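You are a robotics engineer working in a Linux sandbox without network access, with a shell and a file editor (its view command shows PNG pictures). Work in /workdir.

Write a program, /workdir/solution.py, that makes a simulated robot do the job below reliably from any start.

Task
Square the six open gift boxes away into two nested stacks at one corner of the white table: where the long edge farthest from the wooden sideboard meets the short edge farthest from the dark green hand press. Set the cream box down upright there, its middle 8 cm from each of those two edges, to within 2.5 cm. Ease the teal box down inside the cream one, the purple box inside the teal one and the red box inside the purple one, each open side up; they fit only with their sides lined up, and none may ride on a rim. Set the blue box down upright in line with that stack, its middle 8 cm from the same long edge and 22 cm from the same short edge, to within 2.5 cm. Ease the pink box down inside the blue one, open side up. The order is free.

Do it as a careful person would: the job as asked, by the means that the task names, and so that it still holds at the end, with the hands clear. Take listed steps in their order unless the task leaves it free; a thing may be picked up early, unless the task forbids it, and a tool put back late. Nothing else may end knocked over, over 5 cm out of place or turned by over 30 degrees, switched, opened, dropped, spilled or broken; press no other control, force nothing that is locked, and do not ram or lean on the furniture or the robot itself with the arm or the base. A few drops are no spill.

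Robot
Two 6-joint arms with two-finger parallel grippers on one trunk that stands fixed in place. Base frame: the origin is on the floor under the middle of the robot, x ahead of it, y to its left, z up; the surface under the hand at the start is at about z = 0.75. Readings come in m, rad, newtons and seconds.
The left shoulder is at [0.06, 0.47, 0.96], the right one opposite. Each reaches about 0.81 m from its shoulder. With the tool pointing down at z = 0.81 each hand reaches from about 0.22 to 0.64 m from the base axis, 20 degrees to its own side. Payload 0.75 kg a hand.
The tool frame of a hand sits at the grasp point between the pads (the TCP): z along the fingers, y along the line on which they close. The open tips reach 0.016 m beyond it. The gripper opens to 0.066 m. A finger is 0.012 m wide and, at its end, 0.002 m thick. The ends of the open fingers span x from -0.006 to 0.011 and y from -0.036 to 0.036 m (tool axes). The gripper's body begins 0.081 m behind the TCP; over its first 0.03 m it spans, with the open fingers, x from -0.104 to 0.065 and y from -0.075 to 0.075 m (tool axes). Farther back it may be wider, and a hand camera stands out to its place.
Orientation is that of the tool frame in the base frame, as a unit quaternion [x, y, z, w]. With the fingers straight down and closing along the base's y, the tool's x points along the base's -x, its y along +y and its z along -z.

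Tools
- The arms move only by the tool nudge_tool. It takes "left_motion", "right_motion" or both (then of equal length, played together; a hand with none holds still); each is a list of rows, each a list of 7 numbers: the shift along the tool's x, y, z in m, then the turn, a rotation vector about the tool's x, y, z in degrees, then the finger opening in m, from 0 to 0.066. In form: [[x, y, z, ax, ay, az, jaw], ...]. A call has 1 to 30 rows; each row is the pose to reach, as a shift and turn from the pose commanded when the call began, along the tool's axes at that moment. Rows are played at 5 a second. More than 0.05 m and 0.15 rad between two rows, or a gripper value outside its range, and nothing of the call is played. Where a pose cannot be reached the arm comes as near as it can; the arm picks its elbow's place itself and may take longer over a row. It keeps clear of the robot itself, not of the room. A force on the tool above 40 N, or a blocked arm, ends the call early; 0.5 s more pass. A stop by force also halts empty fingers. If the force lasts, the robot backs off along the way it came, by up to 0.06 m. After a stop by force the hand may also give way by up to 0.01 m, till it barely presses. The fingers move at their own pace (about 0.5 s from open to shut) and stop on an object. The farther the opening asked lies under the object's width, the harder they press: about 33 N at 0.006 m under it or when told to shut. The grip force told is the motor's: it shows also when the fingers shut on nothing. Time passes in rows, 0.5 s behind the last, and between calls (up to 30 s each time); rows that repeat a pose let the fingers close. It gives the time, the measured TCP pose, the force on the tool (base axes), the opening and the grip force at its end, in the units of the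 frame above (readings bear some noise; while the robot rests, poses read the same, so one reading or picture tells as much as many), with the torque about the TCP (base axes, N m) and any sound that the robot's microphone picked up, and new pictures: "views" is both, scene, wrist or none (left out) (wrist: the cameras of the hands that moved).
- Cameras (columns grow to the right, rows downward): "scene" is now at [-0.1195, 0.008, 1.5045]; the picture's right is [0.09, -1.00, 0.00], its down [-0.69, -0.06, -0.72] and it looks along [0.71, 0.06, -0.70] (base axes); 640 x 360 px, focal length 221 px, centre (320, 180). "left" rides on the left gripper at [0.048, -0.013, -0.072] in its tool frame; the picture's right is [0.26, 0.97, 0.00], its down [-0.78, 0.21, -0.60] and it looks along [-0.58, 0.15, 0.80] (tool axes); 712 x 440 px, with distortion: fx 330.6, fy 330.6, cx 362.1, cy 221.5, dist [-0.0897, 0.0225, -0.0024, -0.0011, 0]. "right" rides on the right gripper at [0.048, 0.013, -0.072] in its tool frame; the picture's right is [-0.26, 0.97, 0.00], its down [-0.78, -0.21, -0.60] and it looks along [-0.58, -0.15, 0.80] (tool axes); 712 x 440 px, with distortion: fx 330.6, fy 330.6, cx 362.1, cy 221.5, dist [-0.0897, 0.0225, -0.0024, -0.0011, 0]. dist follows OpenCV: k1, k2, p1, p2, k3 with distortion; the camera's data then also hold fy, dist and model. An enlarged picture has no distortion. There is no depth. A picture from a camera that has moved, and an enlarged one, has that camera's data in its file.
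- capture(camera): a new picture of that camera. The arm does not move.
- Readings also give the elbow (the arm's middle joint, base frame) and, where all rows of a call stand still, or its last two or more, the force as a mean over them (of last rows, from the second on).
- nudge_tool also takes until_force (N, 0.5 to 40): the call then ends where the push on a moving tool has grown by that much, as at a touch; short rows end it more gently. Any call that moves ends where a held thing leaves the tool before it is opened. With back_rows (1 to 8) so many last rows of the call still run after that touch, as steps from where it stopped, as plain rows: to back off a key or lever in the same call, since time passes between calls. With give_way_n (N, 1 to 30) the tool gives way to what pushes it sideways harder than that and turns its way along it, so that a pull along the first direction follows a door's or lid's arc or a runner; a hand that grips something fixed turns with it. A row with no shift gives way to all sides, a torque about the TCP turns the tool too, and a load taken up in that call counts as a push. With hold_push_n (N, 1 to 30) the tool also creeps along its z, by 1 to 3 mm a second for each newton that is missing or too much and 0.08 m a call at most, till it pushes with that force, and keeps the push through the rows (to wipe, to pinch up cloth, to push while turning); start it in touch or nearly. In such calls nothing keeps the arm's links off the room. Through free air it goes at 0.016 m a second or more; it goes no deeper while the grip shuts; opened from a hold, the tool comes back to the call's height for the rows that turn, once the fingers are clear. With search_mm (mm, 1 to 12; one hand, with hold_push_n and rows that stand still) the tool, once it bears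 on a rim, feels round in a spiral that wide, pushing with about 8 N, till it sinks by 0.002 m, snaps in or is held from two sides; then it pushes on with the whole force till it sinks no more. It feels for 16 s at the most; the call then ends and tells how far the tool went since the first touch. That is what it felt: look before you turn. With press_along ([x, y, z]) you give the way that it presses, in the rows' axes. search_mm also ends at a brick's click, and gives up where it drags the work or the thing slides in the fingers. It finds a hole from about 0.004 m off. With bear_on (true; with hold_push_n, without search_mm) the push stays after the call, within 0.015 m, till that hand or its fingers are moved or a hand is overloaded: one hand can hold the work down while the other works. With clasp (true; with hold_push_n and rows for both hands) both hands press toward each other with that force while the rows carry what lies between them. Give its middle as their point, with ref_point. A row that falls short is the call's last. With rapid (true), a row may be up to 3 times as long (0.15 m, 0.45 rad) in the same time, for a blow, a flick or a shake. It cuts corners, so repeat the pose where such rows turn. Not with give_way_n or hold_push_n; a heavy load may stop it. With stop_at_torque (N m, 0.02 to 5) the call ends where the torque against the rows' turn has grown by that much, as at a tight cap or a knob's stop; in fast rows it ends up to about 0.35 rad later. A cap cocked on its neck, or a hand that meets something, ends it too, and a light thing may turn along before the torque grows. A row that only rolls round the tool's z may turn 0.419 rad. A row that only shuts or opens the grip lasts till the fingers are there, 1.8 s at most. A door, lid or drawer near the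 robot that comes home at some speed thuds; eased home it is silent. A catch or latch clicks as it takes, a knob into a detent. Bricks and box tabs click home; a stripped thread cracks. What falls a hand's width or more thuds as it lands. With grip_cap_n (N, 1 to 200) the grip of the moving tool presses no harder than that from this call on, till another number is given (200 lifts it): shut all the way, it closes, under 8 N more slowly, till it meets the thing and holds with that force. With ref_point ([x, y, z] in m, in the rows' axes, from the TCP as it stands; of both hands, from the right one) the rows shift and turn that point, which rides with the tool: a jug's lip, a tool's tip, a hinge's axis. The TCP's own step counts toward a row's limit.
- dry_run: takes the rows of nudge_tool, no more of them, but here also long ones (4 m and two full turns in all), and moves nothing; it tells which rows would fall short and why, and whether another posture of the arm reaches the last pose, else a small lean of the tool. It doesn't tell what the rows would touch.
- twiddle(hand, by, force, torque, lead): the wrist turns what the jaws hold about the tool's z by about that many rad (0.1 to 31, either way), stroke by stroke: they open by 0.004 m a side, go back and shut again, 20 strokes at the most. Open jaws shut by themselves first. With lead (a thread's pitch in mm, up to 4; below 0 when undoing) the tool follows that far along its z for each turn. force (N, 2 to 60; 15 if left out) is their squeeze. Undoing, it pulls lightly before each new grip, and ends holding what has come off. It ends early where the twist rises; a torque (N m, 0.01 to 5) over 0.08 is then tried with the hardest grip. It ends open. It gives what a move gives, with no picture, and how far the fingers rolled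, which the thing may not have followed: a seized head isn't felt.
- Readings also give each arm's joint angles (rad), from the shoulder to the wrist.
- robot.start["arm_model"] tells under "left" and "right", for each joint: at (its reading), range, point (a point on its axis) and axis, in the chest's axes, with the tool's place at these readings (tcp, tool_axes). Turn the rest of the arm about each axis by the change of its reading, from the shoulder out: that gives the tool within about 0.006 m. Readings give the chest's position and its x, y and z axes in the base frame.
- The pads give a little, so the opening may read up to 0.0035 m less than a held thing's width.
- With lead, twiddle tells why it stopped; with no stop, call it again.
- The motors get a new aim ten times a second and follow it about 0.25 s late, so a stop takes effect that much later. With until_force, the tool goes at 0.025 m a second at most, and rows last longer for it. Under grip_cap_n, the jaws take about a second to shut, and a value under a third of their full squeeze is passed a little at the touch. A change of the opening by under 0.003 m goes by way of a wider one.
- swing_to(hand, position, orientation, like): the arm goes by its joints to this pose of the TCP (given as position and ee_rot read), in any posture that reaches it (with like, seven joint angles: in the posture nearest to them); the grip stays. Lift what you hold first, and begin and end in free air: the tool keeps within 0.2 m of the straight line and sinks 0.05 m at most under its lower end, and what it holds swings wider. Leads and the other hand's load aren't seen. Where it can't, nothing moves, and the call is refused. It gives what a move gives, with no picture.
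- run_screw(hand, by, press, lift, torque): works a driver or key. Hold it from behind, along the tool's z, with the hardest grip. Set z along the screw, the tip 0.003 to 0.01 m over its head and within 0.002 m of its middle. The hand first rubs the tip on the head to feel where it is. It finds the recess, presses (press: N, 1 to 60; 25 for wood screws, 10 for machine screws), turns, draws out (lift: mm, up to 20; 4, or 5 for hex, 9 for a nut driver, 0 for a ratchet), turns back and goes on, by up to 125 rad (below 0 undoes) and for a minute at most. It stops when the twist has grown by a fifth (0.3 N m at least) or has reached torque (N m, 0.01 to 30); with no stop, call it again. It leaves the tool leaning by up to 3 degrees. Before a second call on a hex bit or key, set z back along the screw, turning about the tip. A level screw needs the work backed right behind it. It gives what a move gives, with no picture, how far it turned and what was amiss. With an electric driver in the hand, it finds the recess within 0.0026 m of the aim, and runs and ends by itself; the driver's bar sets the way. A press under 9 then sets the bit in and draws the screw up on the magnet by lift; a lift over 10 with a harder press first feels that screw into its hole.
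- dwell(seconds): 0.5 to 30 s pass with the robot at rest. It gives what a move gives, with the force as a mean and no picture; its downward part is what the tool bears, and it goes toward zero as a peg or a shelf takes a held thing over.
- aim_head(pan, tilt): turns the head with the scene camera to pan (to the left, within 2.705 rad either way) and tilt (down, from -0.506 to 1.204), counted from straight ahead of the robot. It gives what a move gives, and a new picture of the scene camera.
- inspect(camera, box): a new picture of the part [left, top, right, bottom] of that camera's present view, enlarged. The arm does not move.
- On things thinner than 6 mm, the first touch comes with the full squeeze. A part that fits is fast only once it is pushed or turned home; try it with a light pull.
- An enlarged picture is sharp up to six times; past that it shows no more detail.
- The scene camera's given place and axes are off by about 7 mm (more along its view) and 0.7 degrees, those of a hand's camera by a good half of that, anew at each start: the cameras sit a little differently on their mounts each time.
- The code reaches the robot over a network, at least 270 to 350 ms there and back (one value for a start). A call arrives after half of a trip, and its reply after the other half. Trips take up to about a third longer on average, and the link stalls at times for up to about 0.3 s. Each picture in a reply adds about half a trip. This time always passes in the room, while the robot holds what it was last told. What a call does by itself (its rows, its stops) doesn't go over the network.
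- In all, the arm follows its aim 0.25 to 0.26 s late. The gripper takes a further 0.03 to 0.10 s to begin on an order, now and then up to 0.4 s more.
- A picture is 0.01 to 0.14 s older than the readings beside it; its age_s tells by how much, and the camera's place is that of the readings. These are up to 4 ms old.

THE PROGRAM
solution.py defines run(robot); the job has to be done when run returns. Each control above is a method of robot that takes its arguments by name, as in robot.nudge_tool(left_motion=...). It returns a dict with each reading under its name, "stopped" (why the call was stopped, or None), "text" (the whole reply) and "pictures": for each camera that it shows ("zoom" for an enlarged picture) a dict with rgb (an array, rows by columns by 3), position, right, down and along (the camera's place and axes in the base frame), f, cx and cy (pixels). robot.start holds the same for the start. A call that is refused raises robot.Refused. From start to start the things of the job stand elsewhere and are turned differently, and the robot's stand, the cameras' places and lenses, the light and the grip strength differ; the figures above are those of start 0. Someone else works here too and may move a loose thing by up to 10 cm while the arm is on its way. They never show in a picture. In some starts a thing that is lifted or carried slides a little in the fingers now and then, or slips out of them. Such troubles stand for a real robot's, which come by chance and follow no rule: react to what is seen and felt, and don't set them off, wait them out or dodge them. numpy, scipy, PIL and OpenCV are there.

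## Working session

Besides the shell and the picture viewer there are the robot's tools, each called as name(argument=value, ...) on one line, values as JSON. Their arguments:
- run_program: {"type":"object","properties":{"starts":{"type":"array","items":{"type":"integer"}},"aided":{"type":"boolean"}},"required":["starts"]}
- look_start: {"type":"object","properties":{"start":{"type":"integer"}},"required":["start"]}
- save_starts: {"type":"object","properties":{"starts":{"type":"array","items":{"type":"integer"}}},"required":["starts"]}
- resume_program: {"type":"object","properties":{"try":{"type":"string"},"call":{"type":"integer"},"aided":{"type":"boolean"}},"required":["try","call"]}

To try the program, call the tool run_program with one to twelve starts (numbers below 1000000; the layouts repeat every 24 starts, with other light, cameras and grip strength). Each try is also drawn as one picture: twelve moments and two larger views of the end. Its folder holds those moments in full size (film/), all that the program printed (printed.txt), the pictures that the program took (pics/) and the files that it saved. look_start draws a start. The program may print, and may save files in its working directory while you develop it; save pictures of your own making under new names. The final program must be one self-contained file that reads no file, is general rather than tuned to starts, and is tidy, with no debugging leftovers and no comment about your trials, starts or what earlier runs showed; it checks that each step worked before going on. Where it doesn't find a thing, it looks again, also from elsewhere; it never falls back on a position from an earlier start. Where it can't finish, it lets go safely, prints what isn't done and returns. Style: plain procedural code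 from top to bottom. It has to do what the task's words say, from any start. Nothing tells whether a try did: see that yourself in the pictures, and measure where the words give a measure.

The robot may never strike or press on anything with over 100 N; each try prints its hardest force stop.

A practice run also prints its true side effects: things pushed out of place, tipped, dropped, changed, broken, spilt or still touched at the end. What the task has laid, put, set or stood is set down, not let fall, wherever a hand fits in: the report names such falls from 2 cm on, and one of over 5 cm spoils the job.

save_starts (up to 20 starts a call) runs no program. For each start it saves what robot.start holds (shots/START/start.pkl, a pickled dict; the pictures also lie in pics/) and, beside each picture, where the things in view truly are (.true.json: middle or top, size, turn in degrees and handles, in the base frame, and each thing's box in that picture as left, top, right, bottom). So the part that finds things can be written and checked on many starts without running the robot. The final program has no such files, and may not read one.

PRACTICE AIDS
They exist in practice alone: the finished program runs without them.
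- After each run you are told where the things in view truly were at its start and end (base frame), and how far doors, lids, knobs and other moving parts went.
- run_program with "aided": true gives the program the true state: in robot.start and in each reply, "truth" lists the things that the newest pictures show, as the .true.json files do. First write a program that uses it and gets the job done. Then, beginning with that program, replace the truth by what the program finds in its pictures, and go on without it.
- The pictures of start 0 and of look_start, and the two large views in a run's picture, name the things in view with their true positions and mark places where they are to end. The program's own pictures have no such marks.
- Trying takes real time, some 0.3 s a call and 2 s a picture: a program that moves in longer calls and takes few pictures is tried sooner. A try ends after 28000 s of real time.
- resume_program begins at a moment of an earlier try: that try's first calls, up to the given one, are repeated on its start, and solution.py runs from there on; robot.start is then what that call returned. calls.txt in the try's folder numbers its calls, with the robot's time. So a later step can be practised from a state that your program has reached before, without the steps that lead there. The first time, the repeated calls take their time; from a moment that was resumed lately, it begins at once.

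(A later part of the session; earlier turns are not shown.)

run_program(starts=[106,107,108,109,110,111,112,113,114,115], aided=true)

```text
start 106: the program ran to its end; ended at 515 s after 234 calls; force stops 0; side effects: none; picture: runs/022_start106/film.png
truly, at the start (base frame, m): large gift box middle [0.362, 0.004, 0.771], turned -3.0 degrees; table front strip top [0.41, -0.65, 0.75], turned -90.0 degrees; wide gift box middle [0.5, 0.25, 0.773], turned -90.0 degrees; spare box top [0.362, 0.004, 0.754], turned -3.0 degrees; tall gift box middle [0.5, 0.096, 0.778], turned 142.0 degrees; stock box top [0.5, 0.25, 0.754], turned -90.0 degrees; small gift box middle [0.362, -0.163, 0.768], turned 152.0 degrees; stock box top [0.5, 0.096, 0.754], turned 142.0 degrees; medium gift box middle [0.612, 0.27, 0.773], turned 175.0 degrees; small gift box middle [0.478, -0.105, 0.768], turned 98.0 degrees; stock box top [0.612, 0.27, 0.754], turned 175.0 degrees
truly, at the end (base frame, m): large gift box middle [0.348, 0.251, 0.771], turned 1.0 degrees; table front strip top [0.41, -0.65, 0.75], turned -90.0 degrees; wide gift box middle [0.35, 0.251, 0.777], turned -89.0 degrees; spare box top [0.348, 0.251, 0.754], turned 1.0 degrees; tall gift box middle [0.352, 0.251, 0.786], turned -179.0 degrees; stock box top [0.35, 0.251, 0.758], turned -89.0 degrees; small gift box middle [0.351, 0.25, 0.78], turned -179.0 degrees; stock box top [0.352, 0.251, 0.762], turned -179.0 degrees; medium gift box middle [0.358, 0.112, 0.773], turned 180.0 degrees; small gift box middle [0.358, 0.11, 0.772], turned 90.0 degrees; stock box top [0.358, 0.112, 0.754], turned 180.0 degrees; stray pony bead middle [0.585, -0.25, 0.752], turned -90.0 degrees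; white triangle scoop middle [0.6, -0.477, 0.77], turned 116.0 degrees; finger ring middle [0.633, -0.31, 0.76], turned -90.0 degrees; finger ring middle [0.634, -0.341, 0.76], turned -50.0 degrees; ring dish middle [0.635, -0.325, 0.762], turned -90.0 degrees
truly, parts that move: uv lamp start key slides from 0 (shut) to 2 (open) mm: -0 at the start, -0 to -0 on the way, -0 at the end; uv lamp tray slides from 0 (shut) to 95 (open) mm: 0 at the start, 0 to 0 on the way, 0 at the end
[] setbacks 0 calls 235 pics 165 cpu 99

start 107: the program ran to its end; ended at 443 s after 215 calls; force stops 0; side effects: none; picture: runs/022_start107/film.png
truly, at the start (base frame, m): large gift box middle [0.336, 0.176, 0.771], turned -74.0 degrees; table front strip top [0.41, -0.65, 0.75], turned -90.0 degrees; wide gift box middle [0.526, 0.26, 0.773], turned 106.0 degrees; spare box top [0.336, 0.176, 0.754], turned -74.0 degrees; tall gift box middle [0.498, 0.131, 0.778], turned 5.0 degrees; stock box top [0.526, 0.26, 0.754], turned 106.0 degrees; small gift box middle [0.35, -0.046, 0.768], turned -123.0 degrees; stock box top [0.498, 0.131, 0.754], turned 5.0 degrees; medium gift box middle [0.699, 0.282, 0.773], turned 37.0 degrees; small gift box middle [0.487, -0.025, 0.768], turned -105.0 degrees; stock box top [0.699, 0.282, 0.754], turned 37.0 degrees; resin pendant middle [0.613, -0.026, 0.752], turned -110.0 degrees; resin pendant middle [0.613, -0.095, 0.752], turned -60.0 degrees; resin pendant middle [0.623, -0.061, 0.752], turned -85.0 degrees; metal bangle middle [0.625, -0.19, 0.753], turned -90.0 degrees; uv lamp start key middle [0.73, 0.07, 0.829], slid to -0.0 (shut 0.0, open 0.002)
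truly, at the end (base frame, m): large gift box middle [0.355, 0.253, 0.771], turned -90.0 degrees; table front strip top [0.41, -0.65, 0.75], turned -90.0 degrees; wide gift box middle [0.357, 0.253, 0.777], turned 90.0 degrees; spare box top [0.355, 0.253, 0.754], turned -90.0 degrees; tall gift box middle [0.359, 0.254, 0.786], turned 0.0 degrees; stock box top [0.357, 0.253, 0.758], turned 90.0 degrees; small gift box middle [0.36, 0.254, 0.78], turned -90.0 degrees; stock box top [0.359, 0.254, 0.762], turned 0.0 degrees; medium gift box middle [0.361, 0.112, 0.773], turned 0.0 degrees; small gift box middle [0.362, 0.113, 0.772], turned -90.0 degrees; stock box top [0.361, 0.112, 0.754], turned 0.0 degrees; stray pony bead middle [0.585, -0.25, 0.752], turned -90.0 degrees; finger ring middle [0.633, -0.31, 0.76], turned -90.0 degrees; white triangle scoop middle [0.6, -0.477, 0.77], turned 116.0 degrees; finger ring middle [0.634, -0.341, 0.76], turned -50.0 degrees; ring dish middle [0.635, -0.325, 0.762], turned -90.0 degrees
truly, parts that move: uv lamp start key slides from 0 (shut) to 2 (open) mm: -0 at the start, -0 to -0 on the way, -0 at the end; uv lamp tray slides from 0 (shut) to 95 (open) mm: 0 at the start, 0 to 0 on the way, 0 at the end
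[] setbacks 0 calls 216 pics 152 cpu 76

start 108: the program ran to its end; ended at 526 s after 253 calls; force stops 0; side effects: none; picture: runs/022_start108/film.png
truly, at the start (base frame, m): large gift box middle [0.272, 0.035, 0.771], turned 93.0 degrees; table front strip top [0.36, -0.7, 0.75], turned -90.0 degrees; wide gift box middle [0.453, 0.232, 0.773], turned -95.0 degrees; spare box top [0.272, 0.035, 0.754], turned 93.0 degrees; tall gift box middle [0.482, 0.077, 0.778], turned -132.0 degrees; stock box top [0.453, 0.232, 0.754], turned -95.0 degrees; small gift box middle [0.285, -0.195, 0.768], turned -143.0 degrees; stock box top [0.482, 0.077, 0.754], turned -132.0 degrees; medium gift box middle [0.605, 0.221, 0.773], turned -16.0 degrees; small gift box middle [0.46, -0.102, 0.768], turned 137.0 degrees; stock box top [0.605, 0.221, 0.754], turned -16.0 degrees; resin pendant middle [0.563, -0.076, 0.752], turned -110.0 degrees; resin pendant middle [0.563, -0.146, 0.752], turned -60.0 degrees; resin pendant middle [0.573, -0.111, 0.752], turned -85.0 degrees; uv lamp start key middle [0.68, 0.02, 0.829], slid to -0.0 (shut 0.0, open 0.002)
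truly, at the end (base frame, m): large gift box middle [0.306, 0.201, 0.771], turned 91.0 degrees; table front strip top [0.36, -0.7, 0.75], turned -90.0 degrees; wide gift box middle [0.308, 0.201, 0.777], turned -89.0 degrees; spare box top [0.306, 0.201, 0.754], turned 91.0 degrees; tall gift box middle [0.309, 0.201, 0.786], turned -90.0 degrees; stock box top [0.308, 0.201, 0.758], turned -89.0 degrees; small gift box middle [0.309, 0.201, 0.78], turned -179.0 degrees; stock box top [0.309, 0.201, 0.762], turned -90.0 degrees; medium gift box middle [0.311, 0.058, 0.773], turned 1.0 degrees; small gift box middle [0.311, 0.058, 0.772], turned -179.0 degrees; stock box top [0.311, 0.058, 0.754], turned 1.0 degrees; stray pony bead middle [0.535, -0.3, 0.752], turned -90.0 degrees; metal bangle middle [0.575, -0.24, 0.753], turned -90.0 degrees; finger ring middle [0.583, -0.36, 0.76], turned -90.0 degrees; ring dish middle [0.585, -0.375, 0.762], turned -90.0 degrees; resin pendant middle [0.563, -0.146, 0.752], turned -60.0 degrees
truly, parts that move: uv lamp start key slides from 0 (shut) to 2 (open) mm: -0 at the start, -0 to -0 on the way, -0 at the end; uv lamp tray slides from 0 (shut) to 95 (open) mm: 0 at the start, 0 to 0 on the way, 0 at the end
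['Setback: the red box is not where it was'] setbacks 1 calls 254 pics 175 cpu 92

start 109: the program ran to its end; ended at 510 s after 246 calls; force stops 0; side effects: none; picture: runs/022_start109/film.png
truly, at the start (base frame, m): large gift box middle [0.354, -0.093, 0.771], turned -9.0 degrees; table front strip top [0.41, -0.75, 0.75], turned -90.0 degrees; wide gift box middle [0.492, 0.126, 0.773], turned -91.0 degrees; spare box top [0.354, -0.093, 0.754], turned -9.0 degrees; tall gift box middle [0.525, -0.007, 0.778], turned 1.0 degrees; stock box top [0.492, 0.126, 0.754], turned -91.0 degrees; small gift box middle [0.374, -0.233, 0.768], turned 63.0 degrees; stock box top [0.525, -0.007, 0.754], turned 1.0 degrees; medium gift box middle [0.616, 0.12, 0.773], turned -163.0 degrees; small gift box middle [0.509, -0.165, 0.768], turned 47.0 degrees; stock box top [0.616, 0.12, 0.754], turned -163.0 degrees; resin pendant middle [0.613, -0.126, 0.752], turned -110.0 degrees; resin pendant middle [0.613, -0.196, 0.752], turned -60.0 degrees; resin pendant middle [0.623, -0.161, 0.752], turned -85.0 degrees; metal bangle middle [0.625, -0.29, 0.753], turned -90.0 degrees
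truly, at the end (base frame, m): large gift box middle [0.357, 0.149, 0.771], turned 0.0 degrees; table front strip top [0.41, -0.75, 0.75], turned -90.0 degrees; wide gift box middle [0.359, 0.148, 0.777], turned -90.0 degrees; spare box top [0.357, 0.149, 0.754], turned 0.0 degrees; tall gift box middle [0.358, 0.146, 0.786], turned 0.0 degrees; stock box top [0.359, 0.148, 0.758], turned -90.0 degrees; small gift box middle [0.358, 0.144, 0.78], turned 0.0 degrees; stock box top [0.358, 0.146, 0.762], turned 0.0 degrees; medium gift box middle [0.359, 0.009, 0.773], turned -180.0 degrees; small gift box middle [0.36, 0.01, 0.772], turned 90.0 degrees; stock box top [0.359, 0.009, 0.754], turned -180.0 degrees; stray pony bead middle [0.585, -0.35, 0.752], turned -90.0 degrees; metal bangle middle [0.625, -0.29, 0.753], turned -90.0 degrees; resin pendant middle [0.613, -0.196, 0.752], turned -60.0 degrees; resin pendant middle [0.623, -0.161, 0.752], turned -85.0 degrees; ring dish middle [0.635, -0.425, 0.762], turned -90.0 degrees
truly, parts that move: uv lamp start key slides from 0 (shut) to 2 (open) mm: -0 at the start, -0 to -0 on the way, -0 at the end; uv lamp tray slides from 0 (shut) to 95 (open) mm: 0 at the start, 0 to 0 on the way, 0 at the end; cleaner start key slides from 0 (shut) to 2 (open) mm: -0 at the start, -0 to -0 on the way, -0 at the end
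['Setback: the red box is not where it was'] setbacks 1 calls 247 pics 171 cpu 91

start 110: the program ran to its end; ended at 452 s after 213 calls; force stops 0; side effects: none; picture: runs/022_start110/film.png
truly, at the start (base frame, m): large gift box middle [0.318, -0.017, 0.771], turned -154.0 degrees; table front strip top [0.36, -0.7, 0.75], turned -90.0 degrees; wide gift box middle [0.461, 0.182, 0.773], turned -92.0 degrees; spare box top [0.318, -0.017, 0.754], turned -154.0 degrees; tall gift box middle [0.46, 0.06, 0.778], turned -90.0 degrees; stock box top [0.461, 0.182, 0.754], turned -92.0 degrees; small gift box middle [0.374, -0.195, 0.768], turned -33.0 degrees; stock box top [0.46, 0.06, 0.754], turned -90.0 degrees; medium gift box middle [0.601, 0.233, 0.773], turned -108.0 degrees; small gift box middle [0.461, -0.065, 0.768], turned 45.0 degrees; stock box top [0.601, 0.233, 0.754], turned -108.0 degrees; resin pendant middle [0.563, -0.146, 0.752], turned -60.0 degrees; resin pendant middle [0.563, -0.076, 0.752], turned -110.0 degrees; resin pendant middle [0.573, -0.111, 0.752], turned -85.0 degrees; metal bangle middle [0.575, -0.24, 0.753], turned -90.0 degrees; uv lamp start key middle [0.68, 0.02, 0.829], slid to -0.0 (shut 0.0, open 0.002)
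truly, at the end (base frame, m): large gift box middle [0.307, 0.201, 0.771], turned -180.0 degrees; table front strip top [0.36, -0.7, 0.75], turned -90.0 degrees; wide gift box middle [0.309, 0.2, 0.777], turned -90.0 degrees; spare box top [0.307, 0.201, 0.754], turned -180.0 degrees; tall gift box middle [0.307, 0.198, 0.786], turned -90.0 degrees; stock box top [0.309, 0.2, 0.758], turned -90.0 degrees; small gift box middle [0.307, 0.197, 0.78], turned 0.0 degrees; stock box top [0.307, 0.198, 0.762], turned -90.0 degrees; medium gift box middle [0.309, 0.054, 0.773], turned -90.0 degrees; small gift box middle [0.309, 0.055, 0.772], turned 90.0 degrees; stock box top [0.309, 0.054, 0.754], turned -90.0 degrees; stray pony bead middle [0.535, -0.3, 0.752], turned -90.0 degrees; metal bangle middle [0.575, -0.24, 0.753], turned -90.0 degrees; finger ring middle [0.583, -0.36, 0.76], turned -90.0 degrees; ring dish middle [0.585, -0.375, 0.762], turned -90.0 degrees; resin pendant middle [0.563, -0.146, 0.752], turned -60.0 degrees
truly, parts that move: uv lamp start key slides from 0 (shut) to 2 (open) mm: -0 at the start, -0 to -0 on the way, -0 at the end; uv lamp tray slides from 0 (shut) to 95 (open) mm: 0 at the start, 0 to 0 on the way, 0 at the end
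[] setbacks 0 calls 214 pics 149 cpu 75

start 111: the program ran to its end; ended at 450 s after 207 calls; force stops 0; side effects: none; picture: runs/022_start111/film.png
truly, at the start (base frame, m): large gift box middle [0.334, 0.087, 0.771], turned -180.0 degrees; table front strip top [0.41, -0.7, 0.75], turned -90.0 degrees; wide gift box middle [0.488, 0.226, 0.773], turned 81.0 degrees; spare box top [0.334, 0.087, 0.754], turned -180.0 degrees; tall gift box middle [0.497, 0.064, 0.778], turned -86.0 degrees; stock box top [0.488, 0.226, 0.754], turned 81.0 degrees; small gift box middle [0.32, -0.091, 0.768], turned 126.0 degrees; stock box top [0.497, 0.064, 0.754], turned -86.0 degrees; medium gift box middle [0.628, 0.14, 0.773], turned 91.0 degrees; small gift box middle [0.475, -0.052, 0.768], turned -111.0 degrees; stock box top [0.628, 0.14, 0.754], turned 91.0 degrees; resin pendant middle [0.613, -0.076, 0.752], turned -110.0 degrees; resin pendant middle [0.613, -0.146, 0.752], turned -60.0 degrees; resin pendant middle [0.623, -0.111, 0.752], turned -85.0 degrees; metal bangle middle [0.625, -0.24, 0.753], turned -90.0 degrees
truly, at the end (base frame, m): large gift box middle [0.361, 0.199, 0.771], turned 180.0 degrees; table front strip top [0.41, -0.7, 0.75], turned -90.0 degrees; wide gift box middle [0.363, 0.2, 0.777], turned 90.0 degrees; spare box top [0.361, 0.199, 0.754], turned 180.0 degrees; tall gift box middle [0.364, 0.2, 0.786], turned -90.0 degrees; stock box top [0.363, 0.2, 0.758], turned 90.0 degrees; small gift box middle [0.364, 0.199, 0.78], turned 90.0 degrees; stock box top [0.364, 0.2, 0.762], turned -90.0 degrees; medium gift box middle [0.361, 0.06, 0.773], turned 90.0 degrees; small gift box middle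 [0.362, 0.059, 0.772], turned -90.0 degrees; stock box top [0.361, 0.06, 0.754], turned 90.0 degrees; stray pony bead middle [0.585, -0.3, 0.752], turned -90.0 degrees; metal bangle middle [0.625, -0.24, 0.753], turned -90.0 degrees; finger ring middle [0.633, -0.36, 0.76], turned -90.0 degrees; ring dish middle [0.635, -0.375, 0.762], turned -90.0 degrees; resin pendant middle [0.613, -0.146, 0.752], turned -60.0 degrees
truly, parts that move: uv lamp start key slides from 0 (shut) to 2 (open) mm: -0 at the start, -0 to -0 on the way, -0 at the end; uv lamp tray slides from 0 (shut) to 95 (open) mm: 0 at the start, 0 to 0 on the way, 0 at the end
['Setback: the cream box is not where it was'] setbacks 1 calls 208 pics 142 cpu 75

start 112: the program ran to its end; ended at 447 s after 211 calls; force stops 0; side effects: none; picture: runs/022_start112/film.png
truly, at the start (base frame, m): large gift box middle [0.31, 0.02, 0.771], turned -90.0 degrees; table front strip top [0.36, -0.7, 0.75], turned -90.0 degrees; wide gift box middle [0.441, 0.23, 0.773], turned 178.0 degrees; spare box top [0.31, 0.02, 0.754], turned -90.0 degrees; tall gift box middle [0.425, 0.086, 0.778], turned -90.0 degrees; stock box top [0.441, 0.23, 0.754], turned 178.0 degrees; small gift box middle [0.275, -0.173, 0.768], turned -77.0 degrees; stock box top [0.425, 0.086, 0.754], turned -90.0 degrees; medium gift box middle [0.568, 0.13, 0.773], turned -156.0 degrees; small gift box middle [0.44, -0.105, 0.768], turned -143.0 degrees; stock box top [0.568, 0.13, 0.754], turned -156.0 degrees; resin pendant middle [0.563, -0.076, 0.752], turned -110.0 degrees; resin pendant middle [0.563, -0.145, 0.752], turned -60.0 degrees; resin pendant middle [0.573, -0.111, 0.752], turned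 -85.0 degrees; metal bangle middle [0.575, -0.24, 0.753], turned -90.0 degrees; uv lamp start key middle [0.68, 0.02, 0.829], slid to -0.0 (shut 0.0, open 0.002)
truly, at the end (base frame, m): large gift box middle [0.313, 0.197, 0.771], turned -91.0 degrees; table front strip top [0.36, -0.7, 0.75], turned -90.0 degrees; wide gift box middle [0.313, 0.197, 0.777], turned 180.0 degrees; spare box top [0.313, 0.197, 0.754], turned -91.0 degrees; tall gift box middle [0.314, 0.197, 0.786], turned -90.0 degrees; stock box top [0.313, 0.197, 0.758], turned 180.0 degrees; small gift box middle [0.314, 0.197, 0.78], turned -90.0 degrees; stock box top [0.314, 0.197, 0.762], turned -90.0 degrees; medium gift box middle [0.312, 0.056, 0.773], turned -180.0 degrees; small gift box middle [0.311, 0.056, 0.772], turned -180.0 degrees; stock box top [0.312, 0.056, 0.754], turned -180.0 degrees; stray pony bead middle [0.535, -0.3, 0.752], turned -90.0 degrees; finger ring middle [0.583, -0.36, 0.76], turned -90.0 degrees; metal bangle middle [0.575, -0.24, 0.753], turned -90.0 degrees; ring dish middle [0.585, -0.375, 0.762], turned -90.0 degrees; finger ring middle [0.584, -0.391, 0.76], turned -50.0 degrees
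truly, parts that move: uv lamp start key slides from 0 (shut) to 2 (open) mm: -0 at the start, -0 to -0 on the way, -0 at the end; uv lamp tray slides from 0 (shut) to 95 (open) mm: 0 at the start, 0 to 0 on the way, 0 at the end
[] setbacks 0 calls 212 pics 146 cpu 76

start 113: the program ran to its end; ended at 532 s after 245 calls; force stops 0; side effects: none; picture: runs/022_start113/film.png
truly, at the start (base frame, m): large gift box middle [0.276, 0.186, 0.771], turned 97.0 degrees; wide gift box middle [0.45, 0.25, 0.773], turned -90.0 degrees; spare box top [0.276, 0.186, 0.754], turned 97.0 degrees; tall gift box middle [0.469, 0.108, 0.778], turned 52.0 degrees; stock box top [0.45, 0.25, 0.754], turned -90.0 degrees; small gift box middle [0.309, -0.037, 0.768], turned -140.0 degrees; stock box top [0.469, 0.108, 0.754], turned 52.0 degrees; medium gift box middle [0.56, 0.269, 0.773], turned -89.0 degrees; small gift box middle [0.45, -0.02, 0.768], turned -90.0 degrees; stock box top [0.56, 0.269, 0.754], turned -89.0 degrees; resin pendant middle [0.563, -0.026, 0.752], turned -110.0 degrees; resin pendant middle [0.573, -0.061, 0.752], turned -85.0 degrees; resin pendant middle [0.563, -0.095, 0.752], turned -60.0 degrees; metal bangle middle [0.575, -0.19, 0.753], turned -90.0 degrees; uv lamp start key middle [0.68, 0.07, 0.829], slid to -0.0 (shut 0.0, open 0.002); uv lamp tray middle [0.688, 0.11, 0.768], slid to 0.0 (shut 0.0, open 0.095)
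truly, at the end (base frame, m): large gift box middle [0.308, 0.25, 0.771], turned 90.0 degrees; table front strip top [0.36, -0.65, 0.75], turned -90.0 degrees; wide gift box middle [0.309, 0.249, 0.777], turned -90.0 degrees; spare box top [0.308, 0.25, 0.754], turned 90.0 degrees; tall gift box middle [0.309, 0.249, 0.786], turned 90.0 degrees; stock box top [0.309, 0.249, 0.758], turned -90.0 degrees; small gift box middle [0.308, 0.249, 0.78], turned 180.0 degrees; stock box top [0.309, 0.249, 0.762], turned 90.0 degrees; medium gift box middle [0.311, 0.109, 0.773], turned -90.0 degrees; small gift box middle [0.311, 0.108, 0.772], turned -90.0 degrees; stock box top [0.311, 0.109, 0.754], turned -90.0 degrees; stray pony bead middle [0.535, -0.25, 0.752], turned -90.0 degrees; finger ring middle [0.583, -0.31, 0.76], turned -90.0 degrees; finger ring middle [0.584, -0.341, 0.76], turned -50.0 degrees; ring dish middle [0.585, -0.325, 0.762], turned -90.0 degrees; white triangle scoop middle [0.55, -0.477, 0.77], turned 116.0 degrees
truly, parts that move: uv lamp start key slides from 0 (shut) to 2 (open) mm: -0 at the start, -0 to -0 on the way, -0 at the end; uv lamp tray slides from 0 (shut) to 95 (open) mm: 0 at the start, 0 to 0 on the way, 0 at the end; cleaner lid turns from 0 (shut) to 102 (open) degrees: -0 at the start, -0 to -0 on the way, -0 at the end
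['Setback: the cream box is not between the fingers', 'Setback: the left arm was stopped: stopped in row 1 (left hand): the held thing left the tool; the commanded pose is now the measured one', 'Setback: the cream box is not where it was'] setbacks 3 calls 246 pics 168 cpu 92

start 114: the program ran to its end; ended at 468 s after 217 calls; force stops 0; side effects: none; picture: runs/022_start114/film.png
truly, at the start (base frame, m): large gift box middle [0.304, -0.038, 0.771], turned -101.0 degrees; table front strip top [0.36, -0.75, 0.75], turned -90.0 degrees; wide gift box middle [0.453, 0.172, 0.773], turned 174.0 degrees; spare box top [0.304, -0.038, 0.754], turned -101.0 degrees; tall gift box middle [0.441, 0.012, 0.778], turned -163.0 degrees; stock box top [0.453, 0.172, 0.754], turned 174.0 degrees; small gift box middle [0.378, -0.276, 0.768], turned 149.0 degrees; stock box top [0.441, 0.012, 0.754], turned -163.0 degrees; medium gift box middle [0.601, 0.191, 0.773], turned -84.0 degrees; small gift box middle [0.47, -0.125, 0.768], turned 85.0 degrees; stock box top [0.601, 0.191, 0.754], turned -84.0 degrees; uv lamp start key middle [0.68, -0.03, 0.829], slid to -0.0 (shut 0.0, open 0.002); resin pendant middle [0.563, -0.126, 0.752], turned -110.0 degrees; uv lamp tray middle [0.688, 0.01, 0.768], slid to 0.0 (shut 0.0, open 0.095); uv resin lamp middle [0.71, 0.01, 0.79], turned -90.0 degrees; resin pendant middle [0.573, -0.161, 0.752], turned -85.0 degrees
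truly, at the end (base frame, m): large gift box middle [0.305, 0.149, 0.771], turned -90.0 degrees; table front strip top [0.36, -0.75, 0.75], turned -90.0 degrees; wide gift box middle [0.307, 0.149, 0.777], turned -180.0 degrees; spare box top [0.305, 0.149, 0.754], turned -90.0 degrees; tall gift box middle [0.308, 0.148, 0.786], turned -179.0 degrees; stock box top [0.307, 0.149, 0.758], turned -180.0 degrees; small gift box middle [0.308, 0.147, 0.78], turned -179.0 degrees; stock box top [0.308, 0.148, 0.762], turned -179.0 degrees; medium gift box middle [0.311, 0.008, 0.773], turned -90.0 degrees; small gift box middle [0.311, 0.007, 0.772], turned 90.0 degrees; stock box top [0.311, 0.008, 0.754], turned -90.0 degrees; stray pony bead middle [0.535, -0.35, 0.752], turned -90.0 degrees; metal bangle middle [0.575, -0.29, 0.753], turned -90.0 degrees; resin pendant middle [0.563, -0.195, 0.752], turned -60.0 degrees; ring dish middle [0.585, -0.425, 0.762], turned -90.0 degrees; resin pendant middle [0.573, -0.161, 0.752], turned -85.0 degrees
truly, parts that move: uv lamp start key slides from 0 (shut) to 2 (open) mm: -0 at the start, -0 to -0 on the way, -0 at the end; uv lamp tray slides from 0 (shut) to 95 (open) mm: 0 at the start, 0 to 0 on the way, 0 at the end
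[] setbacks 0 calls 218 pics 152 cpu 76

start 115: the program ran to its end; ended at 474 s after 223 calls; force stops 0; side effects: none; picture: runs/022_start115/film.png
truly, at the start (base frame, m): large gift box middle [0.288, -0.025, 0.771], turned 56.0 degrees; table front strip top [0.36, -0.7, 0.75], turned -90.0 degrees; wide gift box middle [0.467, 0.229, 0.773], turned 104.0 degrees; spare box top [0.288, -0.025, 0.754], turned 56.0 degrees; tall gift box middle [0.434, 0.047, 0.778], turned 17.0 degrees; stock box top [0.467, 0.229, 0.754], turned 104.0 degrees; small gift box middle [0.377, -0.166, 0.768], turned 93.0 degrees; stock box top [0.434, 0.047, 0.754], turned 17.0 degrees; medium gift box middle [0.579, 0.098, 0.773], turned 84.0 degrees; small gift box middle [0.481, -0.073, 0.768], turned 14.0 degrees; stock box top [0.579, 0.098, 0.754], turned 84.0 degrees; resin pendant middle [0.563, -0.076, 0.752], turned -110.0 degrees; resin pendant middle [0.563, -0.145, 0.752], turned -60.0 degrees; resin pendant middle [0.573, -0.111, 0.752], turned -85.0 degrees; uv lamp start key middle [0.68, 0.02, 0.829], slid to -0.0 (shut 0.0, open 0.002); uv lamp tray middle [0.688, 0.06, 0.768], slid to 0.0 (shut 0.0, open 0.095)
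truly, at the end (base frame, m): large gift box middle [0.314, 0.204, 0.771], turned 91.0 degrees; table front strip top [0.36, -0.7, 0.75], turned -90.0 degrees; wide gift box middle [0.312, 0.202, 0.777], turned 91.0 degrees; spare box top [0.314, 0.204, 0.754], turned 91.0 degrees; tall gift box middle [0.312, 0.2, 0.786], turned 1.0 degrees; stock box top [0.312, 0.202, 0.758], turned 91.0 degrees; small gift box middle [0.31, 0.2, 0.78], turned 90.0 degrees; stock box top [0.312, 0.2, 0.762], turned 1.0 degrees; medium gift box middle [0.31, 0.058, 0.773], turned 90.0 degrees; small gift box middle [0.308, 0.058, 0.772], turned 90.0 degrees; stock box top [0.31, 0.058, 0.754], turned 90.0 degrees; stray pony bead middle [0.535, -0.3, 0.752], turned -90.0 degrees; finger ring middle [0.583, -0.36, 0.76], turned -90.0 degrees; metal bangle middle [0.575, -0.24, 0.753], turned -90.0 degrees; ring dish middle [0.585, -0.375, 0.762], turned -90.0 degrees; resin pendant middle [0.563, -0.145, 0.752], turned -60.0 degrees
truly, parts that move: uv lamp start key slides from 0 (shut) to 2 (open) mm: -0 at the start, -0 to -0 on the way, -0 at the end; uv lamp tray slides from 0 (shut) to 95 (open) mm: 0 at the start, 0 to 0 on the way, 0 at the end
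['Setback: the blue box is not where it was'] setbacks 1 calls 224 pics 155 cpu 80
```

```bash
cd /workdir; grep -v "sight\|      [a-z]* \[" runs/022_start106/trace.txt | cut -c1-250 | head -60; grep "      cream" runs/022_start106/trace.txt | cut -c1-60
```

```text
#9 survey t=17 corner [282. 344.] {} errL [10.8 12.5  3.5  0.2  2.1 -0.3] errR [-1.7 14.8 -6.5 -0.9  1.4 -2.2]
#9 SHIFT cream -> [362. 264.] left cost 0.0 lean 0 q [ 1.1  0.8  1.3 -0.   1.1 -0.6] [ 0.7  0.3  2.2 -0.   0.7 -0.9] mount [-0.4 -3.5  1.8]
#14   grip cream 0.74:46 w 2.2 change [-0.  -0.1 -0.6 -0.   0.1 -0.1] depth 14.6 wall -1.4
#15   grip cream 0.64:45 w 2.2 change [-0.   0.1 -0.1 -0.1 -0.3 -0. ] depth 14.7 wall -1.3
#16   grip cream 0.62:45 w 2.2 change [ 0.   0.1  0.3 -0.   0.1  0. ] depth 14.4 wall -1.2
#18   watch cream 0.66:64/0.83:169 at [364.4 260.6] z [83.  81.2 81.3 83. ] yaw -0.1 TRUE [0.359, 0.248, 0.856] [0.835, 0.878] tilt 1 err [ 5.1 15.2 -5.5  0.7 -0.5  0.2]
#21   watch cream 0.56:61/0.84:167 at [364.3 263.2] z [8.8 8.7 8.3 8.4] yaw -0.2 TRUE [0.357, 0.251, 0.782] [0.76, 0.805] tilt 1 err [ 7.3 15.5 -5.   0.7 -0.3  0.1]
#24   watch cream 0.58:62/0.81:167 at [362.2 262.7] z [-1.  -0.8 -1.  -1.1] yaw -0.6 TRUE [0.355, 0.25, 0.772] [0.75, 0.795] tilt 1 err [ 7.1 15.8 -4.6  0.8 -0.3  0.1]
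#32 survey t=95 corner [282. 344.] {} errL [ 6.6 10.3  1.9  0.2  1.7  0.2] errR [ 1.6 13.4 -2.7 -0.7  1.5 -1.9]
#32 SHIFT teal -> cream left cost 0.0 lean 0 q [ 0.5  0.6  1.7 -0.   0.9 -1.1] [ 0.7  0.3  2.2 -0.   0.7 -0.9] mount [-0.4 -3.5  1.8]
#37   grip teal 0.89:46 w 2.2 change [ 0.2 -0.6 -0.8  0.   0.   0. ] depth 12.9 wall -1.5
#38   grip teal 0.82:44 w 2.2 change [ 0.  -0.1 -0.3  0.6  0.   0. ] depth 13.2 wall -1.5
#39   grip teal 0.76:45 w 2.2 change [-0.  -0.1 -0.   0.3 -0.2  0. ] depth 13.2 wall -1.5
#41   watch teal 0.94:51/0.94:137 rel xy [2.2 1.1] over rim [31.7 33.8 32.7 30.6] yaw -0.5 host 0.87:109/0.90:127[357.9 263.3] TRUE [2. 1.] z 32 yaw 0 tilt 1 err [ 5.2 15.3 -2.1  2.   0.6  0.4]
#44   watch teal 0.94:50/0.89:135 rel xy [-0.  -0.2] over rim [12.  12.1 12.1 12. ] yaw 0.1 host 0.83:113/0.89:119[358.  264.1] TRUE [-1.  0.] z 12 yaw 0 tilt 0 err [ 5.9 15.2 -1.4  2.1  0.7  0.6]
#47   watch teal 0.94:50/0.87:135 rel xy [-0.3  0.1] over rim [3.7 3.8 3.9 3.8] yaw 0.1 host 0.83:106/0.87:117[358.3 264.3] TRUE [-1.  0.] z 3 yaw 0 tilt 0 err [ 5.7 15.6 -1.5  2.1  0.8  0.5]
#50   watch teal 0.94:49/0.90:119 rel xy [ 0.4 -0.3] over rim [-3.3 -3.2 -3.6 -3.6] yaw 0.1 host 0.81:105/0.89:115[358.2 264.2] TRUE [0. 0.] z -4 yaw 0 tilt 0 err [ 5.4 15.9 -1.6  2.2  0.7  0.5]
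#53   watch teal 1.00:16/0.96:108 rel xy [0.2 0.4] over rim [-18.9 -18.7 -19.4 -19.6] yaw 0.0 host 0.81:90/0.85:117[358.1 264.3] TRUE [-1.  1.] z -20 yaw 0 tilt 0 err [ 5.8 16.  -1.6  2.2  0.4  0.5]
#63 survey t=153 corner [282. 344.] {'teal': 'cream'} errL [ 4.9 10.4  0.5 -0.   1.4  0.1] errR [ 1.5 13.  -2.8 -0.7  1.5 -2. ]
#63 SHIFT purple -> teal left cost 0.4 lean 0 q [ 0.7  0.8  1.2 -0.   1.2 -1.5] [ 0.7  0.2  2.2 -0.   0.7 -0.9] mount [-0.4 -3.5  1.8]
#68   grip purple 0.85:66 w 2.2 change [-0.  -0.1 -0.5  0.2 -0.1  0.1] depth 14.9 wall -1.3
#69   grip purple 0.74:66 w 2.2 change [-0.   0.1  0.3  0.  -0.2 -0.1] depth 14.6 wall -1.2
#70   grip purple 0.82:68 w 2.2 change [ 0.1 -0.1 -0.6 -0.4  0.3  0. ] depth 15.2 wall -1.5
#72   watch purple 0.89:64/0.94:135 rel xy [ 1.7 -1.2] over rim [28.  27.9 27.5 27.5] yaw 0.4 host 0.96:48/0.88:68[356.4 263. ] TRUE [ 2. -2.] z 28 yaw 1 tilt 0 err [ 4.  14.1 -1.9  1.1  0.5  0.5]
#75   watch purple 0.92:61/0.88:136 rel xy [ 1.2 -0.7] over rim [12.6 12.9 12.8 12.5] yaw -0.2 host 0.95:42/0.84:56[356.2 262.9] TRUE [ 1. -1.] z 13 yaw 0 tilt 1 err [ 4.2 14.5 -1.7  1.2  0.7  0.5]
#78   watch purple 0.93:57/0.92:136 rel xy [ 1.1 -0.3] over rim [4.4 4.5 4.6 4.5] yaw -0.3 host 0.98:41/0.82:51[356.1 263. ] TRUE [1. 0.] z 4 yaw 0 tilt 0 err [ 4.2 13.9 -0.9  1.1  0.6  0.5]
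#81   watch purple 0.93:55/0.94:119 rel xy [0.3 0.4] over rim [-4.3 -4.3 -4.3 -4.2] yaw -0.2 host 1.00:41/0.85:53[356.  262.8] TRUE [0. 1.] z -4 yaw 0 tilt 0 err [ 4.2 14.3 -1.3  1.1  0.6  0.5]
#84   watch purple 1.00:18/0.86:108 rel xy [ 0.  -0.6] over rim [-21.6 -22.  -21.8 -21.3] yaw -0.4 host 1.00:33/0.86:50[355.9 262.8] TRUE [0. 0.] z -22 yaw 0 tilt 0 err [ 3.8 14.6 -1.2  1.   0.4  0.4]
#94 survey t=214 corner [282. 344.] {'teal': 'cream', 'purple': 'teal'} errL [ 4.3  8.9 -1.6 -0.1  1.3  0.1] errR [ 2.3 12.6 -3.1 -0.7  1.5 -1.8]
#94 SHIFT red -> [352.   4.] right cost 0.7 lean 0 q [ 0.8  0.5  1.9 -0.   0.8 -1.9] [ 1.   0.8  1.3  0.   1.1 -2.2] mount [-6.9 -2.3 10.1]
#99   grip red 0.75:73 w 2.2 change [ 0.1 -0.  -0.6 -0.2  0.1 -0. ] depth 14.3 wall -1.3
#100   grip red 0.76:71 w 2.2 change [-0.   0.1  0.1 -0.2 -0.1 -0. ] depth 14.2 wall -1.3
#101   grip red 0.78:79 w 2.2 change [ 0.2 -0.3  5.4  0.8 -0.  -0. ] depth 8.8 wall -1.5
#103   watch red 0.99:96/0.94:136 at [353.5   0.8] z [27.1 24.5 25.3 27.9] yaw 0.1 TRUE [0.351, -0.013, 0.795] [0.775, 0.815] tilt 1 err [ 2.8 12.4  0.3 -1.4 -0.1 -1.7]
#106   watch red 0.97:100/0.93:136 at [352.4   5.4] z [8.5 8.4 8.2 8.3] yaw -0.1 TRUE [0.35, -0.008, 0.777] [0.758, 0.796] tilt 1 err [ 3.4 12.   0.5 -1.5 -0.1 -1.7]
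#109   watch red 0.99:99/0.91:136 at [351.5   3.7] z [ 0.6 -0.  -0.2  0.4] yaw -0.1 TRUE [0.349, -0.01, 0.769] [0.75, 0.788] tilt 1 err [ 2.2 12.2  0.6 -1.4 -0.5 -1.6]
#119 survey t=265 corner [282. 344.] {'teal': 'cream', 'purple': 'teal'} errL [ 4.   8.8 -1.6 -0.1  1.3  0.2] errR [ 3.  11.8 -4.  -1.   1.9 -1.8]
#119 SHIFT red -> purple left cost 0.6 lean 8 q [ 1.   0.8  1.2  0.1  1.  -0.6] [ 0.6  0.3  2.1  0.2  0.6 -1.2] mount [-0.4 -3.5  1.8]
#126   grip red 0.77:91 w 52.6 change [-0.8  0.5 -0.8  0.2  0.1 -0. ] depth 21.2 wall -38.2
#127   grip red 0.80:92 w 52.8 change [ 0.1  0.2  0.2  0.1 -0.1 -0. ] depth 21.0 wall -38.3
#128   grip red 0.78:94 w 52.8 change [-0.1 -0.1  0.2  0.   0.   0. ] depth 20.8 wall -38.2
#130   watch red 0.94:101/0.89:121 rel xy [ 1.6 -3.2] over rim [28.1 26.8 28.1 29.5] yaw 0.4 host 0.96:50/0.94:71[354.5 263.1] TRUE [ 1. -3.] z 28 yaw 1 tilt 1 err [ 2.8 14.2 -2.2  0.8 -0.   0.6]
#133   watch red 0.97:103/0.97:121 rel xy [ 1.1 -0.1] over rim [12.3 11.7 11.7 12.3] yaw -0.2 host 0.96:45/0.93:55[354.4 263.2] TRUE [1. 0.] z 12 yaw 0 tilt 0 err [ 2.5 13.5 -1.7  0.9 -0.1  0.7]
#136   watch red 0.95:107/0.95:121 rel xy [ 1.  -0.7] over rim [4.9 4.6 4.6 4.9] yaw 0.1 host 0.98:44/0.90:49[354.3 263.1] TRUE [0. 0.] z 5 yaw 0 tilt 0 err [ 2.1 13.5 -2.   1.2 -0.1  0.7]
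#139   watch red 0.96:106/0.95:104 rel xy [0.2 0.4] over rim [-4.  -4.8 -5.1 -4.3] yaw 0.2 host 0.98:44/0.90:50[354.1 263. ] TRUE [-1.  1.] z -5 yaw 0 tilt 0 err [ 2.4 13.3 -1.4  1.3 -0.5  0.7]
#142   watch red 0.99:71/0.88:91 rel xy [ 0.1 -0.5] over rim [-21.4 -21.4 -21.6 -21.6] yaw 0.1 host 0.98:44/0.90:50[354.  262.9] TRUE [-1.  0.] z -22 yaw 0 tilt 1 err [ 2.  13.3 -1.4  1.4  0.   0.6]
#152 survey t=338 corner [282. 344.] {'teal': 'cream', 'purple': 'teal', 'red': 'purple'} errL [ 2.7  8.3 -2.8 -0.1  1.2  0.3] errR [ 2.9 12.1 -2.3 -0.8  1.7 -1.8]
#152 SHIFT blue -> [362. 124.] left cost 0.7 lean 8 q [ 0.3  0.8  1.1  0.2  1.1 -1.4] [ 0.9  0.5  1.8  0.1  0.7 -0.8] mount [-0.4 -3.5  1.8]
#157   grip blue 0.78:60 w 2.2 change [ 0.1  0.1 -0.6 -0.  -0.2 -0. ] depth 14.1 wall -1.2
#158   grip blue 0.81:63 w 2.2 change [-0.  -0.1 -0.3 -0.   0.3 -0. ] depth 14.4 wall -1.3
#159   grip blue 0.76:59 w 2.2 change [-0.  -0.  -0.4  0.1 -0.6 -0. ] depth 14.8 wall -1.3
#160   grip blue 0.80:61 w 2.2 change [ 0.1  0.1  0.6 -0.   0.6 -0. ] depth 14.2 wall -1.2
#162   watch blue 0.51:65/0.94:135 at [362.4 127.2] z [92.3 91.4 89.9 90.8] yaw 0.3 TRUE [0.36, 0.115, 0.865] [0.84, 0.889] tilt 1 err [ 3.9 15.3 -0.4  1.4  0.9  0.3]
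#165   watch blue 0.92:50/0.93:128 at [361.4 125.2] z [6.4 6.3 5.4 5.4] yaw -0.0 TRUE [0.359, 0.113, 0.779] [0.755, 0.803] tilt 1 err [ 3.5 15.6 -1.1  1.6  0.7  0.3]
#168   watch blue 0.88:51/0.90:128 at [362.5 123.8] z [ 0.9  0.1 -0.1  0.7] yaw -0.1 TRUE [0.36, 0.111, 0.774] [0.75, 0.798] tilt 0 err [ 3.5 15.7 -0.8  1.7  0.1  0.3]
#177 survey t=394 corner [282. 344.] {'teal': 'cream', 'purple': 'teal', 'red': 'purple'} errL [ 4.9  8.2 -3.6 -0.4  1.8  0.4] errR [ 5.5 12.8 -0.5 -1.   2.1 -1.7]
#177 SHIFT pink -> [352.   4.] right cost 0.7 lean 8 q [ 0.7  0.8  1.3  0.1  1.  -1. ] [ 1.1  0.8  1.3  0.1  0.9 -0.6] mount [-6.9 -2.3 10.1]
#182   grip pink 0.72:74 w 2.2 change [-0.   0.  -0.4  0.  -0.   0.1] depth 12.9 wall -1.2
#183   grip pink 0.64:73 w 2.2 change [-0.1 -0.  -0.8 -2.2  0.  -0.1] depth 13.7 wall -1.2
#184   grip pink 0.72:72 w 2.2 change [ 0.1  0.  -0.3  0.1 -0.1 -0.1] depth 13.9 wall -1.3
      cream [365.2  17.1 750. ] -3.3 tilt 0.0 0.78:158/0.71:
      cream [357.5 262.8 750. ] -0.4 tilt 0.0 0.72:174/0.60:
      cream [354.9 263.4 750. ] 0.8 tilt 0.0 0.64:129/0.83:5
      cream [350.5 263.4 750. ] 1.1 tilt 0.0 0.74:130/0.96:5
      cream [350.5 263.4 750. ] 1.1 tilt 0.0 0.67:130/0.97:6
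      cream [350.6 263.4 750. ] 1.1 tilt 0.0 0.73:130/0.98:4
      cream [350.5 263.4 750. ] 1.2 tilt 0.0 0.76:130/0.98:4
      cream [350.5 263.4 750. ] 1.2 tilt 0.0 0.82:130/0.98:6
      cream [350.5 263.5 750. ] 1.2 tilt 0.0 0.81:130/0.94:3
```

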